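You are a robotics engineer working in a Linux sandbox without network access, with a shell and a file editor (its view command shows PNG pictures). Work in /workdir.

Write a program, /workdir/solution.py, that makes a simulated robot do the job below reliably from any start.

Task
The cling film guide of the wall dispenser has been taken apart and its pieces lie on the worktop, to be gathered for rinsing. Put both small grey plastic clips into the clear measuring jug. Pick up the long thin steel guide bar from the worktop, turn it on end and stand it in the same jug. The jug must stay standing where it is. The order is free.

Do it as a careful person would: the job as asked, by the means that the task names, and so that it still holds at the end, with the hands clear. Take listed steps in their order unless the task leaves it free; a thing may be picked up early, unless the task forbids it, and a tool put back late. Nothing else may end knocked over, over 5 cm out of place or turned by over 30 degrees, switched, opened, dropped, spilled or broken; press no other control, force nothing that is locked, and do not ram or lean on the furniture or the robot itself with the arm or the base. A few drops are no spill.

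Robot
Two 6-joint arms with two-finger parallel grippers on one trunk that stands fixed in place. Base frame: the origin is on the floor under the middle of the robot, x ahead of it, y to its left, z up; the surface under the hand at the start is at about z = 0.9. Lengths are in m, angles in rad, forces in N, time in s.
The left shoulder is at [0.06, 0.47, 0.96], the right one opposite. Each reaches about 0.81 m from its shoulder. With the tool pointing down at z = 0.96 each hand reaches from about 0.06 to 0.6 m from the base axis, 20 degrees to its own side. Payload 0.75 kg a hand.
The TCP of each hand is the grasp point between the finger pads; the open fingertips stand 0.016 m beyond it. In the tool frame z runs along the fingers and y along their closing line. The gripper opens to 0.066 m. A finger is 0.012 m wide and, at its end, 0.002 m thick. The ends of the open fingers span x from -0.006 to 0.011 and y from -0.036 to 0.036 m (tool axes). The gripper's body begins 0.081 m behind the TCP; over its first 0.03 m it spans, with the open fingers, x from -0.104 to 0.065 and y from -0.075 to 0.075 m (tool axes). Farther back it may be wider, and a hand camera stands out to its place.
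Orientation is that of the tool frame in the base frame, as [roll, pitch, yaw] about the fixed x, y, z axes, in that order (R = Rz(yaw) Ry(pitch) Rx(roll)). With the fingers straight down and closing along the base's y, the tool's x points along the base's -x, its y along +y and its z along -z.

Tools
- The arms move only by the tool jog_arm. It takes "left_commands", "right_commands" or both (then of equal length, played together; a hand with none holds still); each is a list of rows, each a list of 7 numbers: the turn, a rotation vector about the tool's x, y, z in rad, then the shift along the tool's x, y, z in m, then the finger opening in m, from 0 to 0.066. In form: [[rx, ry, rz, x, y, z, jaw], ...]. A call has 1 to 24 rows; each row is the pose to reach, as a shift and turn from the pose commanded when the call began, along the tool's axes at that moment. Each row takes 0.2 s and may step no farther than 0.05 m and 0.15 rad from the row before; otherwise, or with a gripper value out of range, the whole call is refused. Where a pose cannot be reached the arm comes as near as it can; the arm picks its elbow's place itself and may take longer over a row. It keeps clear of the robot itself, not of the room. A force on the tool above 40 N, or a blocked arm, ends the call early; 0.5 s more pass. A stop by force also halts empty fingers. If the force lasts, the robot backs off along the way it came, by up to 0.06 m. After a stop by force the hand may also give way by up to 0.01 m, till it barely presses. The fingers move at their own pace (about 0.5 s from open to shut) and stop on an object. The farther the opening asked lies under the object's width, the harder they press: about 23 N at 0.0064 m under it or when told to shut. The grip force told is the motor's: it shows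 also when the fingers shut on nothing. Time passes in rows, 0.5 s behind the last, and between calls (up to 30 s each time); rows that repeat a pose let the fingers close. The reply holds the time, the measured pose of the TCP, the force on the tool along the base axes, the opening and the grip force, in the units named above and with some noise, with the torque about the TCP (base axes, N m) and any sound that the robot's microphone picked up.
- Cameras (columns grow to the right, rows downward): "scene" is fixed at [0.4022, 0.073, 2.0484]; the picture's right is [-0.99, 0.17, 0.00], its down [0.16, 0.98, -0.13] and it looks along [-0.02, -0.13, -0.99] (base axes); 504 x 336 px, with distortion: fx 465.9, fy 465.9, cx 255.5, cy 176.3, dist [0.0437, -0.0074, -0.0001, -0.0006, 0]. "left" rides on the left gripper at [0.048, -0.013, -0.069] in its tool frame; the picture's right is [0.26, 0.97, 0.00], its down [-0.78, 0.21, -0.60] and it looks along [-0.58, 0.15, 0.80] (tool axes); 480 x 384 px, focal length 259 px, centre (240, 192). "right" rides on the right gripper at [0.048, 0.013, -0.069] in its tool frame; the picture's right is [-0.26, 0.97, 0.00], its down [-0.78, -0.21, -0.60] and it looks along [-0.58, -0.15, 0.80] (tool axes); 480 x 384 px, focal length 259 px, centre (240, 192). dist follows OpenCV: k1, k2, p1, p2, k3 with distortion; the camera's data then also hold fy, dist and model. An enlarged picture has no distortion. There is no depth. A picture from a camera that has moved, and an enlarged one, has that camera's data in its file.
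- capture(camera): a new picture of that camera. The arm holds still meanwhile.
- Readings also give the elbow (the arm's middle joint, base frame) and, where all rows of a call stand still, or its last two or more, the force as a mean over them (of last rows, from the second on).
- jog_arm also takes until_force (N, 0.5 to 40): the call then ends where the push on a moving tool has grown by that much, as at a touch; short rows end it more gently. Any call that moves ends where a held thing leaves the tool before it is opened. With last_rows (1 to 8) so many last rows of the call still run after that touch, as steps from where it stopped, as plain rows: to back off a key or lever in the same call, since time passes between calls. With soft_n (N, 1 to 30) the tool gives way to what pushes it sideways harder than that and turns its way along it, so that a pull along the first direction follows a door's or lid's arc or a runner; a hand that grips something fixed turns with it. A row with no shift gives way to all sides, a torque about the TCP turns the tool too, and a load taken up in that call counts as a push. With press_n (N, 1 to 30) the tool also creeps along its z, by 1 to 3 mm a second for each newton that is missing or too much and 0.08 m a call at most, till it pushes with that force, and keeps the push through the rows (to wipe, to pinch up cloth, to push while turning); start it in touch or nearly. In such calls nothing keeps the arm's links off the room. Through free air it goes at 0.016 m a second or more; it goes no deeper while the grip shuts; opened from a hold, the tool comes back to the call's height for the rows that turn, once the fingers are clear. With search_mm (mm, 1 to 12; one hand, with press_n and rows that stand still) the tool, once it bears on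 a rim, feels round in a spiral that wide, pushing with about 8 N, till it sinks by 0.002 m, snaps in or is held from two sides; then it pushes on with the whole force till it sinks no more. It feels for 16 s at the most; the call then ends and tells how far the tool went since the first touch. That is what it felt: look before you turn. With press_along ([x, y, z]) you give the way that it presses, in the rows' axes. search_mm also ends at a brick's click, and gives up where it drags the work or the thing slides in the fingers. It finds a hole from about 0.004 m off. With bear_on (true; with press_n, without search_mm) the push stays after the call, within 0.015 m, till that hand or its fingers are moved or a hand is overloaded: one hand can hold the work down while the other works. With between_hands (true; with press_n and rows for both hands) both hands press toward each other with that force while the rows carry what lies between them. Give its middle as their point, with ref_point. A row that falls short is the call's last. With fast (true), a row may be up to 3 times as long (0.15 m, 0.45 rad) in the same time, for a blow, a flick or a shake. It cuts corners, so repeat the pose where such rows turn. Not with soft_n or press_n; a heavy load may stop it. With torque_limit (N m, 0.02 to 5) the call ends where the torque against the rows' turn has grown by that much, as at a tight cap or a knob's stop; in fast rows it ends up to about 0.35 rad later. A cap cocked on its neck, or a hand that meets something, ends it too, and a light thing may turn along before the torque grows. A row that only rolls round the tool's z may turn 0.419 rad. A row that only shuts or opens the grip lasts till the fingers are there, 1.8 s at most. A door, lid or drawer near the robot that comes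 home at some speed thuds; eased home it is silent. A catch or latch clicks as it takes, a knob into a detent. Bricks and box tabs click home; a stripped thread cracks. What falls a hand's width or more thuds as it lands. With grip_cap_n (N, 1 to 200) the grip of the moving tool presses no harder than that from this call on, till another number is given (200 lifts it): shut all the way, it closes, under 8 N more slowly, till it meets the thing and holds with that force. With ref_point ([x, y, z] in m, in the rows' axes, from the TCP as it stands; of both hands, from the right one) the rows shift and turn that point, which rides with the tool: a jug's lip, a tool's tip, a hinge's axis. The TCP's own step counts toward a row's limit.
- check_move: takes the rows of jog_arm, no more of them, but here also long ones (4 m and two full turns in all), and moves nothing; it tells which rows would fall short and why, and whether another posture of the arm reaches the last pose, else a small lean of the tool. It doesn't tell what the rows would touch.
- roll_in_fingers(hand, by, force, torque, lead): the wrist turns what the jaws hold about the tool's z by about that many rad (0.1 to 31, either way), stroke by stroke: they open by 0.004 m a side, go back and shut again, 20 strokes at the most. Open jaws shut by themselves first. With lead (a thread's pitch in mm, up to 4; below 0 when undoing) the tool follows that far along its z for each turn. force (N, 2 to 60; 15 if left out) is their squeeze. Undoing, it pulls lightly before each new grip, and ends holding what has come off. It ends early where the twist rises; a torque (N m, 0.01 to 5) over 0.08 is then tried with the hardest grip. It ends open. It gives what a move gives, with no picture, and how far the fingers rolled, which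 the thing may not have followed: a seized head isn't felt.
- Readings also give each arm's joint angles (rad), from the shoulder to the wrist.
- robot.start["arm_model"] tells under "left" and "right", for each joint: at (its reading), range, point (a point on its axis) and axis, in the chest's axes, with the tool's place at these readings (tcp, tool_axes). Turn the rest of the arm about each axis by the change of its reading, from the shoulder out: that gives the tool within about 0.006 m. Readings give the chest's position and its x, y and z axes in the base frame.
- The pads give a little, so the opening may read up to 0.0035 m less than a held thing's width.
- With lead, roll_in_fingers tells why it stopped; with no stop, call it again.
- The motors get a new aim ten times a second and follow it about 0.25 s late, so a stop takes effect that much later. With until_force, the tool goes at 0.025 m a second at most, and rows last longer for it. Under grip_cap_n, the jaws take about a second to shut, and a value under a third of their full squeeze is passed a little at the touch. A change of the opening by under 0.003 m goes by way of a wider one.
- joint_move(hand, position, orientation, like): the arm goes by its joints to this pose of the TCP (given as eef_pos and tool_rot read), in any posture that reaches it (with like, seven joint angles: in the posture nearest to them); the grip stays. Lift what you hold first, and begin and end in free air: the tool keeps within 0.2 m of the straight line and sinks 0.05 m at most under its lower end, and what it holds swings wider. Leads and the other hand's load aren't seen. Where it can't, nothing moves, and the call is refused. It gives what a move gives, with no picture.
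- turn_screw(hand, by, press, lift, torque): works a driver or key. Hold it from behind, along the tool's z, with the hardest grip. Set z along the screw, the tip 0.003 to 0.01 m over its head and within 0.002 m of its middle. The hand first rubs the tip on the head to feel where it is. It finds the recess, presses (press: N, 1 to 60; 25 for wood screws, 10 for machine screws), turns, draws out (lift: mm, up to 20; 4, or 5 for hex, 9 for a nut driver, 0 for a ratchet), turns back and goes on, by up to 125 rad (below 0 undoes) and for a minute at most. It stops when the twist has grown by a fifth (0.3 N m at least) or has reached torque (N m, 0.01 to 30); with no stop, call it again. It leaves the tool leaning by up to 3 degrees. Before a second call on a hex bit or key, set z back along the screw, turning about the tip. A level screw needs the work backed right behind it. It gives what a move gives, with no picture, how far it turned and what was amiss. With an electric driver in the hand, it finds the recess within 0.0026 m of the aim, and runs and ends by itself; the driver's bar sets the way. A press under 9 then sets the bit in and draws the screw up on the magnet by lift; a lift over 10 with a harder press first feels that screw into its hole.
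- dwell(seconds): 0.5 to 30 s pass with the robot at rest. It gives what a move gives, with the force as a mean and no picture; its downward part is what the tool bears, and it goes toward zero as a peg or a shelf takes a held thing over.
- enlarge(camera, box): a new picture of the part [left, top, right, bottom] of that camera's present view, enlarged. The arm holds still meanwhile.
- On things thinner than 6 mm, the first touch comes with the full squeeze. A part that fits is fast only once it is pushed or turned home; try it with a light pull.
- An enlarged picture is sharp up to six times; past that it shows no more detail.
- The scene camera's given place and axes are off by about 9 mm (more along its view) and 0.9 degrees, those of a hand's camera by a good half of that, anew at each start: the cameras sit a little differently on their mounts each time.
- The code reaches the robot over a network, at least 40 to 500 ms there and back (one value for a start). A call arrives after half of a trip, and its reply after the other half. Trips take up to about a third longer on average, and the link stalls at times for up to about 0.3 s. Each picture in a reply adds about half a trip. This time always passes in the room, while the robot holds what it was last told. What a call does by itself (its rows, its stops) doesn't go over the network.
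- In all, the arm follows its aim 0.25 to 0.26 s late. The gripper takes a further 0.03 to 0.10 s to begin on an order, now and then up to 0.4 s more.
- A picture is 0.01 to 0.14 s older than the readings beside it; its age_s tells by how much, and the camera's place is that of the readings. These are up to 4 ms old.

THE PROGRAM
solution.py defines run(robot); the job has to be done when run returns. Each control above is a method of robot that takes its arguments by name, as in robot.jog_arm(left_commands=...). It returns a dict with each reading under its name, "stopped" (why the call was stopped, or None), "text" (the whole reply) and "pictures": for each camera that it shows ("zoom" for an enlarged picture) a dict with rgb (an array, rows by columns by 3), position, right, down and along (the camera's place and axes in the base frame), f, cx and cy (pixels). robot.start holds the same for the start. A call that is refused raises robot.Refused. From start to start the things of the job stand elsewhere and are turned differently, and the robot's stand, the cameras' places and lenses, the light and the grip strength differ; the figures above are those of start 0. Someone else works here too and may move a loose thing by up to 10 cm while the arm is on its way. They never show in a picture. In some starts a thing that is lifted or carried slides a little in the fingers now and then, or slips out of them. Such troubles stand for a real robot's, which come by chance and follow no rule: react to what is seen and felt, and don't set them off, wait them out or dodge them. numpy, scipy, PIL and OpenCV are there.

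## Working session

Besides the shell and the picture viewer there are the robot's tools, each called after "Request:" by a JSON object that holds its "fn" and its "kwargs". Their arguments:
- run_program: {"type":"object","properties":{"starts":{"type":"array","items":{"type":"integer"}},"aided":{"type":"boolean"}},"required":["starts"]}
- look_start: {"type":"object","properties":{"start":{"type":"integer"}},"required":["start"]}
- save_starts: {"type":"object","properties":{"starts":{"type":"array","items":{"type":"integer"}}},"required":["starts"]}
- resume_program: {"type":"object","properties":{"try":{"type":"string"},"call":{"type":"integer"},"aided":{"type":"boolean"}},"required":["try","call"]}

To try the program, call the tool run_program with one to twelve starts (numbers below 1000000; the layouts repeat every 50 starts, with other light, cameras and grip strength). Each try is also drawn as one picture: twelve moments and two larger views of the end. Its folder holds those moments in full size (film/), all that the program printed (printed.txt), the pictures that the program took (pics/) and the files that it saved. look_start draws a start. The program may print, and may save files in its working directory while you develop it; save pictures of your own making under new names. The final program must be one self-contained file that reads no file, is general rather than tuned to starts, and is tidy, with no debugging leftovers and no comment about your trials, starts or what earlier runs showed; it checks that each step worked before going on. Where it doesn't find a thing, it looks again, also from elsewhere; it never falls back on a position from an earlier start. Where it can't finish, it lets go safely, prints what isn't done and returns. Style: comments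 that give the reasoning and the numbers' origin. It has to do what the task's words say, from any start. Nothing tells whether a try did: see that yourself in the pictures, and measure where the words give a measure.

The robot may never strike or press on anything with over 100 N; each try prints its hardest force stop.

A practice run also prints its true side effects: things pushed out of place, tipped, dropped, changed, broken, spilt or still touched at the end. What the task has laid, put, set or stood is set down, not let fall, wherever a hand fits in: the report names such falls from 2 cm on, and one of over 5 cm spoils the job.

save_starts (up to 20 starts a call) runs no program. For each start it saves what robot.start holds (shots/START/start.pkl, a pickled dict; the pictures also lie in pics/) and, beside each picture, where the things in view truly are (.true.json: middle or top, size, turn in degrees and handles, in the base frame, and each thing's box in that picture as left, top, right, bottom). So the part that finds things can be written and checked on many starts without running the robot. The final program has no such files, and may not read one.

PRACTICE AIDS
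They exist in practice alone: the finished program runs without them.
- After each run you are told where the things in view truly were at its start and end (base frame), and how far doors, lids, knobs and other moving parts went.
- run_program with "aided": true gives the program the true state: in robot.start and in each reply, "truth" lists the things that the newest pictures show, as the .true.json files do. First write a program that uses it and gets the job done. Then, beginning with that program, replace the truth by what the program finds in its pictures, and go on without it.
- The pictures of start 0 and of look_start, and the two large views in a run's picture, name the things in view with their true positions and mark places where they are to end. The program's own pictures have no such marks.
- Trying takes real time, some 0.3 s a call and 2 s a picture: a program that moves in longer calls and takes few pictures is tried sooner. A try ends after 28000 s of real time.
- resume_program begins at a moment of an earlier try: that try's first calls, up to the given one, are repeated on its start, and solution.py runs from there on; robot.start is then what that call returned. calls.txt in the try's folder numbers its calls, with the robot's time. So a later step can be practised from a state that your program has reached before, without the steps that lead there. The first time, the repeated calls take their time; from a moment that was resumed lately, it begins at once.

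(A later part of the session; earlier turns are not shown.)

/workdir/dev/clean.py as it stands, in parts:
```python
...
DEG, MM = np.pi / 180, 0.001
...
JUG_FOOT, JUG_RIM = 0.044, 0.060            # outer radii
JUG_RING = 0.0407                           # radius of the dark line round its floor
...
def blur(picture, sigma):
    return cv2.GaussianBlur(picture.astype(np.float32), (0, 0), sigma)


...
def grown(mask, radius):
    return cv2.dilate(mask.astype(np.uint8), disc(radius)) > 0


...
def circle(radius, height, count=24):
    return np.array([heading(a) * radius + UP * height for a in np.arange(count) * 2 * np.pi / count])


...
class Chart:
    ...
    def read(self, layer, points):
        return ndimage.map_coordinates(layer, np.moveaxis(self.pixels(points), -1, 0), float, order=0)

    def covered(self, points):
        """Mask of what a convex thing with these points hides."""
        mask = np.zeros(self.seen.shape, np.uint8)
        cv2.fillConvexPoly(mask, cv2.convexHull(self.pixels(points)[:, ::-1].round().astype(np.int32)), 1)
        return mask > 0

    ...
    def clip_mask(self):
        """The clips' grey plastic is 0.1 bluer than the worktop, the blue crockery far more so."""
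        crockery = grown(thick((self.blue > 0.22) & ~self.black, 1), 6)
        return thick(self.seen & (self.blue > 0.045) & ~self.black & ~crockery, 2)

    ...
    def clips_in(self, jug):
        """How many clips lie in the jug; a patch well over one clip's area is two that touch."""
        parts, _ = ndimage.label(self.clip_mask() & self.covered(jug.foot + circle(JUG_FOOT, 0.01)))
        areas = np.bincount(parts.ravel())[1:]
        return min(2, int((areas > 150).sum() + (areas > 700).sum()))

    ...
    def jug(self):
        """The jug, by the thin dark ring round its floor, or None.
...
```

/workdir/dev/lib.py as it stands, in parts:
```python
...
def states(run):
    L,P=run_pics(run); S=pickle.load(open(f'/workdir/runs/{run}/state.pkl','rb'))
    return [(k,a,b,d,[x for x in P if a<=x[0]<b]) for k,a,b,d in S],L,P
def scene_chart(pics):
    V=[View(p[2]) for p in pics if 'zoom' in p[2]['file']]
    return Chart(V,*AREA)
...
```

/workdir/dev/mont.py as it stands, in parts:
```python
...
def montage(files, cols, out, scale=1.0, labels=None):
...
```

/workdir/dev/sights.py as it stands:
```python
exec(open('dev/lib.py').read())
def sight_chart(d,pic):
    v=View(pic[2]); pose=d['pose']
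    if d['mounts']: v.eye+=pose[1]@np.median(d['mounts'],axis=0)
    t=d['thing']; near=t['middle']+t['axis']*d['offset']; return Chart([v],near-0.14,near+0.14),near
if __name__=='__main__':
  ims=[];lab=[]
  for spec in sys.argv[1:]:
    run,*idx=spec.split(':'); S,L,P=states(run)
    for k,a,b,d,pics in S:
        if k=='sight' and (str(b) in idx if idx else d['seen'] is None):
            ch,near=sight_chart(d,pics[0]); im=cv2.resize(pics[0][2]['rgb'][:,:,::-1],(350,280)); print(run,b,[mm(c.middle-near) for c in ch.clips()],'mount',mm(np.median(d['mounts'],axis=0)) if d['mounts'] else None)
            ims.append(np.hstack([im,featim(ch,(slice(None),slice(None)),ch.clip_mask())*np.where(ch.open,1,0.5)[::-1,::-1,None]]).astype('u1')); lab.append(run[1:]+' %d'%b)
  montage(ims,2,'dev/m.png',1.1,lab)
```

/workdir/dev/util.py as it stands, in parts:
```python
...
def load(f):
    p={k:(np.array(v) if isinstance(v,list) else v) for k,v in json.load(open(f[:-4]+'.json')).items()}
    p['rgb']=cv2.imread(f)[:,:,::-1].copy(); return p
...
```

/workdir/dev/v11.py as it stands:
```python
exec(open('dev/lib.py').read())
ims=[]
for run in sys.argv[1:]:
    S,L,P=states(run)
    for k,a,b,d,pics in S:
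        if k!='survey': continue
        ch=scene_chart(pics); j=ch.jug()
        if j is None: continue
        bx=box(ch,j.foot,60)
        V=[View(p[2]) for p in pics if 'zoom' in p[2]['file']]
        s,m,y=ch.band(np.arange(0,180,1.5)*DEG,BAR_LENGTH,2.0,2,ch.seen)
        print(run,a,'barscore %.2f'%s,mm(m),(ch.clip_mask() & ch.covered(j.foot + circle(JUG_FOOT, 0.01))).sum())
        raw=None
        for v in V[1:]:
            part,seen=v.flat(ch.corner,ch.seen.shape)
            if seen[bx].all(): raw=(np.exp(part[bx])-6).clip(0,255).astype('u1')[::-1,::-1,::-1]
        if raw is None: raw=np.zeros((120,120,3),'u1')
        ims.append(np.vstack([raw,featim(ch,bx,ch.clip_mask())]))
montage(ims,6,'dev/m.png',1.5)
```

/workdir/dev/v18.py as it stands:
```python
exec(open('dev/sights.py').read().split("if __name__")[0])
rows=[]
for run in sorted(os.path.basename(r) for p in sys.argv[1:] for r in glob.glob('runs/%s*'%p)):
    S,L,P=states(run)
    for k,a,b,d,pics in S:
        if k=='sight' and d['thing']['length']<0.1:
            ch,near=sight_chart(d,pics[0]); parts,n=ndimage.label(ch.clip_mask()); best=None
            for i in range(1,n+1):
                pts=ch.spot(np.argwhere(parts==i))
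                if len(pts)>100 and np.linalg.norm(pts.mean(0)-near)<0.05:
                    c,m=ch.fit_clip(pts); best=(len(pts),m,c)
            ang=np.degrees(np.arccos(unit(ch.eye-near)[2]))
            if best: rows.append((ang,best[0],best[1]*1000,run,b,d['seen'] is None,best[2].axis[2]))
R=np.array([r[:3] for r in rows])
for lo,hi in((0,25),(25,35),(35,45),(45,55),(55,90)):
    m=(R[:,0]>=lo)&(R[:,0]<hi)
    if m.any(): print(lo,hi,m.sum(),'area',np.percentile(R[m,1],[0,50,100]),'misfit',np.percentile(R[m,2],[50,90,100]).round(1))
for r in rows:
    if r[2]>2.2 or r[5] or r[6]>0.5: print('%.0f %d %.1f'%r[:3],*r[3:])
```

View /workdir/runs/014_start15/film.png

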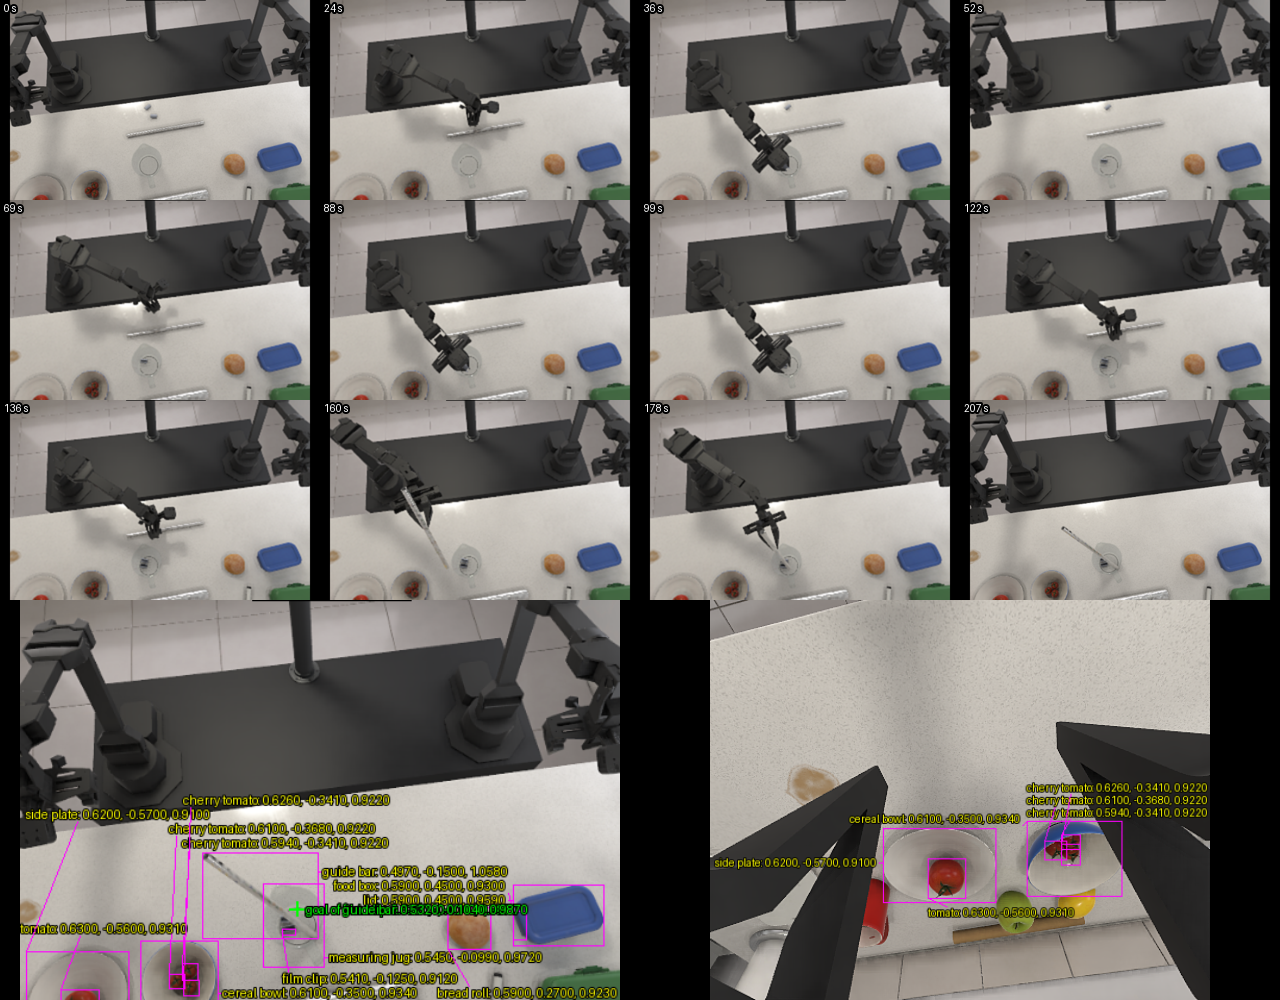

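```bash
cd /workdir && cat dev/util.py dev/mont.py | head -60; cat > dev/v20.py <<'E'
exec(open('dev/lib.py').read())
ims=[]
for s in range(0,40,2):
    st=pickle.load(open('shots/%d/start.pkl'%s,'rb')); ims.append(st['pictures']['scene']['rgb'][:,:,::-1])
montage(ims,5,'dev/m.png',0.62)
E
python dev/v20.py; ls shots | wc -l
```

```text
import json, cv2, numpy as np, glob, os, pickle
from scipy.spatial.transform import Rotation as Rot
def load(f):
    p={k:(np.array(v) if isinstance(v,list) else v) for k,v in json.load(open(f[:-4]+'.json')).items()}
    p['rgb']=cv2.imread(f)[:,:,::-1].copy(); return p
def axes(p): return np.column_stack([p['right'],p['down'],p['along']])
def onplane(p,uv,z):
    uv=np.atleast_2d(uv); d=np.column_stack([(uv[:,0]-p['cx'])/p['f'],(uv[:,1]-p['cy'])/p['f'],np.ones(len(uv))])@axes(p).T
    return p['position']+d*((z-p['position'][2])/d[:,2])[:,None]
def ortho(p,x0,x1,y0,y1,res,z=0.9):
    X,Y=np.meshgrid(np.arange(x0,x1,res),np.arange(y0,y1,res),indexing='ij')
    c=(np.stack([X,Y,np.full_like(X,z)],-1)-p['position'])@axes(p)
    u=p['cx']+p['f']*c[...,0]/c[...,2]; v=p['cy']+p['f']*c[...,1]/c[...,2]
    ok=(c[...,2]>0)&(u>0)&(v>0)&(u<p['rgb'].shape[1]-1)&(v<p['rgb'].shape[0]-1)
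    return cv2.remap(p['rgb'],u.astype('f4'),v.astype('f4'),cv2.INTER_LINEAR)*ok[...,None].astype('u1'),ok
def run_pics(run):
    """list of (index, tag, picture dict with rgb, reply, last arm reply)"""
    L=pickle.load(open(f'/workdir/runs/{run}/log.pkl','rb'))
    files=sorted(f for f in glob.glob(f'/workdir/runs/{run}/pics/*.png') if not os.path.basename(f).startswith('000'))
    out=[]; k=0; last=L[0][2]
    for i,(n,kw,r,tag) in enumerate(L):
        if 'left_eef_pos' in r: last=r
        if i==0: continue
        for c,p in r.get('pictures',{}).items():
            p=dict(p); p['file']=files[k]; k+=1
            p['rgb']=cv2.imread(p['file'])[:,:,::-1].copy()
            out.append((i,tag,p,r,last))
    return L,out
import sys, cv2, numpy as np
def montage(files, cols, out, scale=1.0, labels=None):
    ims=[cv2.imread(f) if isinstance(f,str) else f for f in files]
    h=max(i.shape[0] for i in ims); w=max(i.shape[1] for i in ims)
    rows=(len(ims)+cols-1)//cols
    M=np.zeros((rows*h,cols*w,3),np.uint8)
    for k,i in enumerate(ims):
        i=i.copy()
        if labels: cv2.putText(i,str(labels[k]),(4,16),0,0.55,(0,0,255),2)
        M[(k//cols)*h:(k//cols)*h+i.shape[0],(k%cols)*w:(k%cols)*w+i.shape[1]]=i
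    if scale!=1: M=cv2.resize(M,None,fx=scale,fy=scale,interpolation=cv2.INTER_AREA if scale<1 else cv2.INTER_CUBIC)
    cv2.imwrite(out,M)
if __name__=='__main__':
    import os
    montage(sys.argv[4:],int(sys.argv[2]),sys.argv[1],float(sys.argv[3]),[os.path.basename(f)[:-4] for f in sys.argv[4:]])
40
```

View /workdir/dev/m.png

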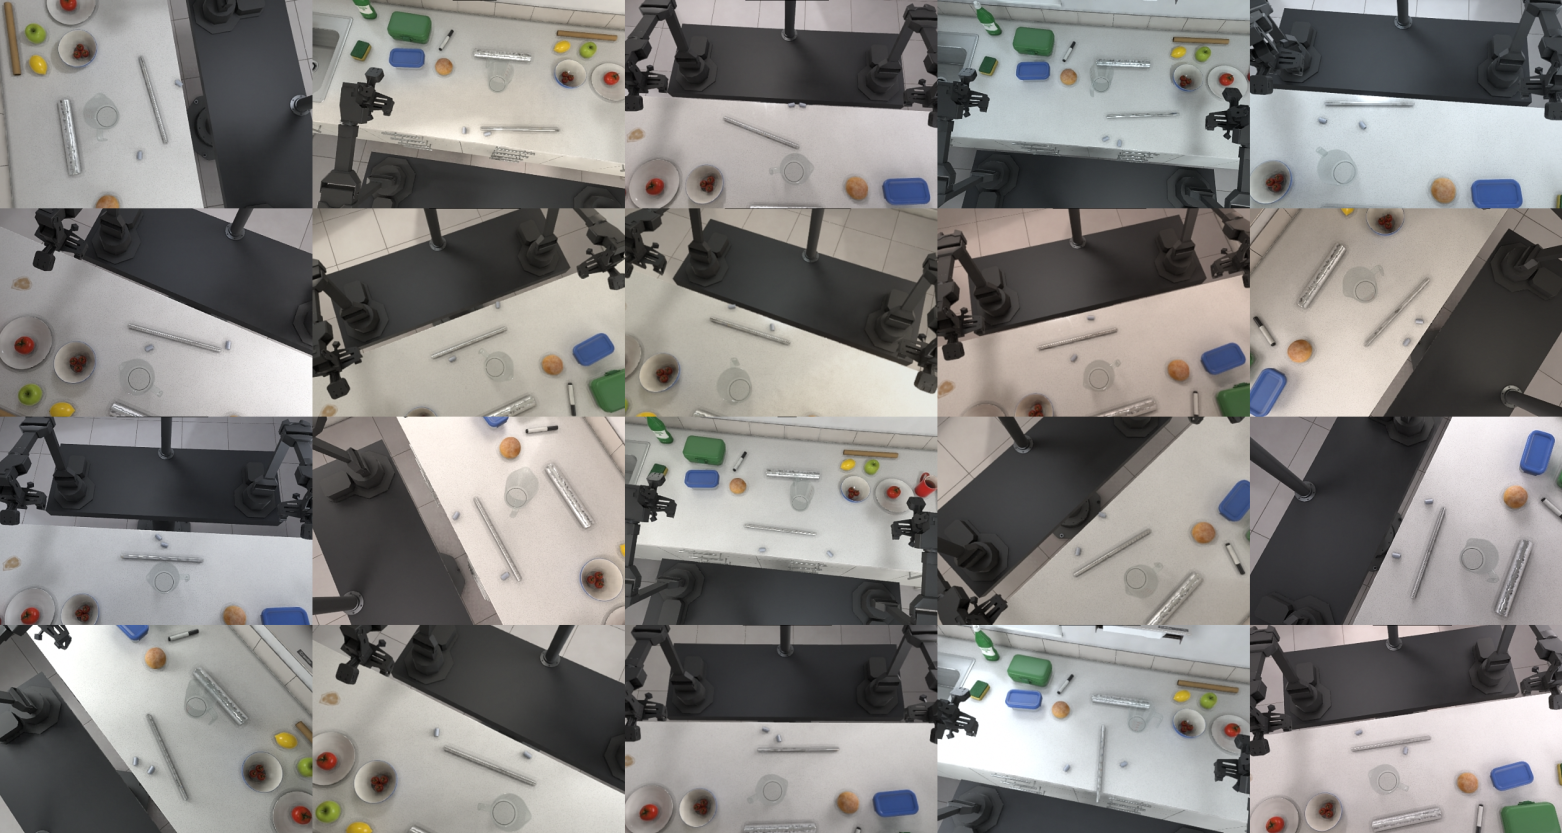

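```bash
cd /workdir && python dev/v18.py 013 014 | tail -22; python dev/v11.py 014_start13 014_start9 014_start11 014_start12 014_start14 014_start16 | cut -c1-80 | tail -30
```

```text
0 25 56 area [190. 539. 573.] misfit [0.7 1.1 5.8]
25 35 39 area [130. 559. 599.] misfit [0.9 1.5 3.9]
35 45 9 area [587. 632. 677.] misfit [1.1 1.6 1.7]
45 55 8 area [574. 696. 821.] misfit [1.3 3.  3. ]
14 190 3.5 013_start2 55 False 0.0
26 130 3.9 013_start2 62 False 0.0
46 589 2.8 014_start10 71 True 0.0
45 574 3.0 014_start10 83 True 0.0
46 591 2.9 014_start10 108 True 0.0
17 398 5.8 014_start9 29 False 0.0
014_start13 1 barscore 0.49 [432, -102, 907] 0
014_start13 48 barscore 0.49 [432, -102, 907] 0
014_start13 89 barscore 0.50 [432, -102, 907] 499
014_start13 157 barscore 0.49 [468, 50, 907] 505
014_start9 1 barscore 0.58 [347, -40, 907] 0
014_start9 19 barscore 0.58 [349, -40, 907] 0
014_start9 60 barscore 0.59 [347, -40, 907] 504
014_start9 102 barscore 0.59 [347, -40, 907] 985
014_start9 159 barscore 0.37 [526, -76, 907] 878
014_start11 1 barscore 0.52 [365, -68, 907] 0
014_start11 51 barscore 0.53 [365, -68, 907] 501
014_start11 97 barscore 0.53 [365, -68, 907] 1017
014_start11 135 barscore 0.53 [365, -68, 907] 1023
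014_start11 191 barscore 0.43 [487, 30, 907] 776
014_start12 1 barscore 0.51 [342, -44, 907] 0
014_start12 17 barscore 0.51 [342, -44, 907] 0
014_start12 58 barscore 0.51 [342, -44, 907] 469
014_start12 102 barscore 0.51 [342, -44, 907] 952
014_start12 159 barscore 0.34 [702, 492, 907] 941
014_start14 1 barscore 0.53 [320, -124, 907] 0
014_start14 50 barscore 0.53 [320, -124, 907] 493
014_start14 96 barscore 0.53 [320, -124, 907] 1027
014_start14 151 barscore 0.45 [481, -104, 907] 691
014_start16 1 barscore 0.57 [363, -120, 907] 0
014_start16 42 barscore 0.57 [363, -120, 907] 463
014_start16 83 barscore 0.57 [363, -120, 907] 948
014_start16 142 barscore 0.54 [489, -76, 907] 640
```

View /workdir/dev/m.png

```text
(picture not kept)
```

```bash
cd /workdir && cat > dev/v21.py <<'E'
exec(open('dev/lib.py').read())
for run in sorted(os.path.basename(r) for p in sys.argv[1:] for r in glob.glob('runs/%s*'%p)):
    S,L,P=states(run); out=[]
    for k,a,b,d,pics in [x for x in S if x[0]=='survey'][:-1]:
        ch=scene_chart(pics); j=ch.jug()
        if j is None: continue
        floor=ch.covered(j.foot + circle(JUG_RING-0.006, 0.01)); m=ch.clip_mask()&ch.covered(j.foot + circle(JUG_FOOT, 0.01))
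        rest=floor&~grown(m,7); w=~grown(m,3)
        bl=blur(ch.blue*w,4)-np.median(ch.blue[rest]); sh=blur((ch.shade-np.median(ch.shade[rest]))*w,4)
        out.append('%d:%.3f/%.2f'%(ch.clips_in(j),bl[rest].max(),sh[rest].min()))
    print(run,*out)
E
python dev/v21.py 013 014
```

```text
013_start0 0:0.002/-0.10 1:0.003/-0.17 1:0.003/-0.17 1:0.003/-0.17 2:0.003/-0.18
013_start1 0:0.001/-0.14 1:0.003/-0.19 2:0.002/-0.18
013_start2 0:0.007/-0.05 1:0.008/-0.09 2:0.007/-0.10
013_start5 0:0.010/-0.14 1:0.009/-0.16 2:0.012/-0.12
013_start7 0:0.002/-0.06 1:0.006/-0.10 1:0.007/-0.10 2:0.017/-0.18
013_start8 0:0.007/-0.09 1:0.008/-0.13 1:0.008/-0.12 2:0.009/-0.09
014_start10 0:0.001/-0.09 1:0.002/-0.15 1:0.002/-0.15 1:0.003/-0.15 1:0.002/-0.15 1:0.003/-0.15 1:0.002/-0.15
014_start11 0:0.003/-0.06 1:0.003/-0.13 2:0.003/-0.11 2:0.004/-0.11
014_start12 0:0.002/-0.11 0:0.002/-0.11 1:0.002/-0.14 2:0.003/-0.18
014_start13 0:0.003/-0.09 0:0.026/-0.28 1:0.024/-0.29
014_start14 0:0.005/-0.08 1:0.004/-0.13 2:0.004/-0.20
014_start15 0:0.003/-0.09 1:0.002/-0.17 2:0.003/-0.21
014_start16 0:0.003/-0.08 1:0.003/-0.21 2:0.004/-0.22
014_start9 0:0.012/-0.08 0:0.012/-0.08 1:0.012/-0.14 2:0.015/-0.20
```

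```bash
cd /workdir && cat > dev/v21.py <<'E'
exec(open('dev/lib.py').read())
def ringed(layer,radius):
    off = np.abs(np.hypot(*np.mgrid[-50:51, -50:51]) - radius / MM)
    on, beside = np.exp(-off ** 2 / 2), np.exp(-(off - 4.5) ** 2 / 2)
    return cv2.filter2D(layer, -1, on / on.sum() - beside / beside.sum())
for run in sorted(os.path.basename(r) for p in sys.argv[1:] for r in glob.glob('runs/%s*'%p)):
    S,L,P=states(run); out=[]
    for k,a,b,d,pics in [x for x in S if x[0]=='survey']:
        ch=scene_chart(pics); j=ch.jug()
        if j is None: continue
        floor=ch.covered(j.foot + circle(JUG_RING-0.004, 0.02)); m=ch.clip_mask()&ch.covered(j.foot + circle(JUG_FOOT, 0.01))
        rest=floor&~grown(m,7); w=~grown(m,3)
        lay=np.where(w,ch.blue,np.median(ch.blue[rest])).astype('f4')
        out.append('%d:%.3f'%(ch.clips_in(j),ringed(lay,0.0075)[rest].max()))
    print(run,*out)
E
python dev/v21.py 013 014
```

```text
013_start0 0:0.002 1:0.002 1:0.002 1:0.002 2:0.002 2:0.006
013_start1 0:0.002 1:0.002 2:0.002 2:0.003
013_start2 0:0.003 1:0.005 2:0.004 1:0.010
013_start5 0:0.003 1:0.004 2:0.006 2:0.004
013_start7 0:0.006 1:0.005 1:0.005 2:0.013 1:0.011
013_start8 0:0.002 1:0.002 1:0.002 2:0.002 2:0.006
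014_start10 0:0.003 1:0.002 1:0.002 1:0.002 1:0.002 1:0.002 1:0.002 0:0.004
014_start11 0:0.002 1:0.002 2:0.002 2:0.002 2:0.004
014_start12 0:0.004 0:0.004 1:0.005 2:0.004 2:0.005
014_start13 0:0.003 0:0.032 1:0.032 1:0.031
014_start14 0:0.003 1:0.003 2:0.003 2:0.004
014_start15 0:0.005 1:0.004 2:0.004 2:0.005
014_start16 0:0.004 1:0.005 2:0.004 1:0.005
014_start9 0:0.003 0:0.003 1:0.002 2:0.002 2:0.008
```

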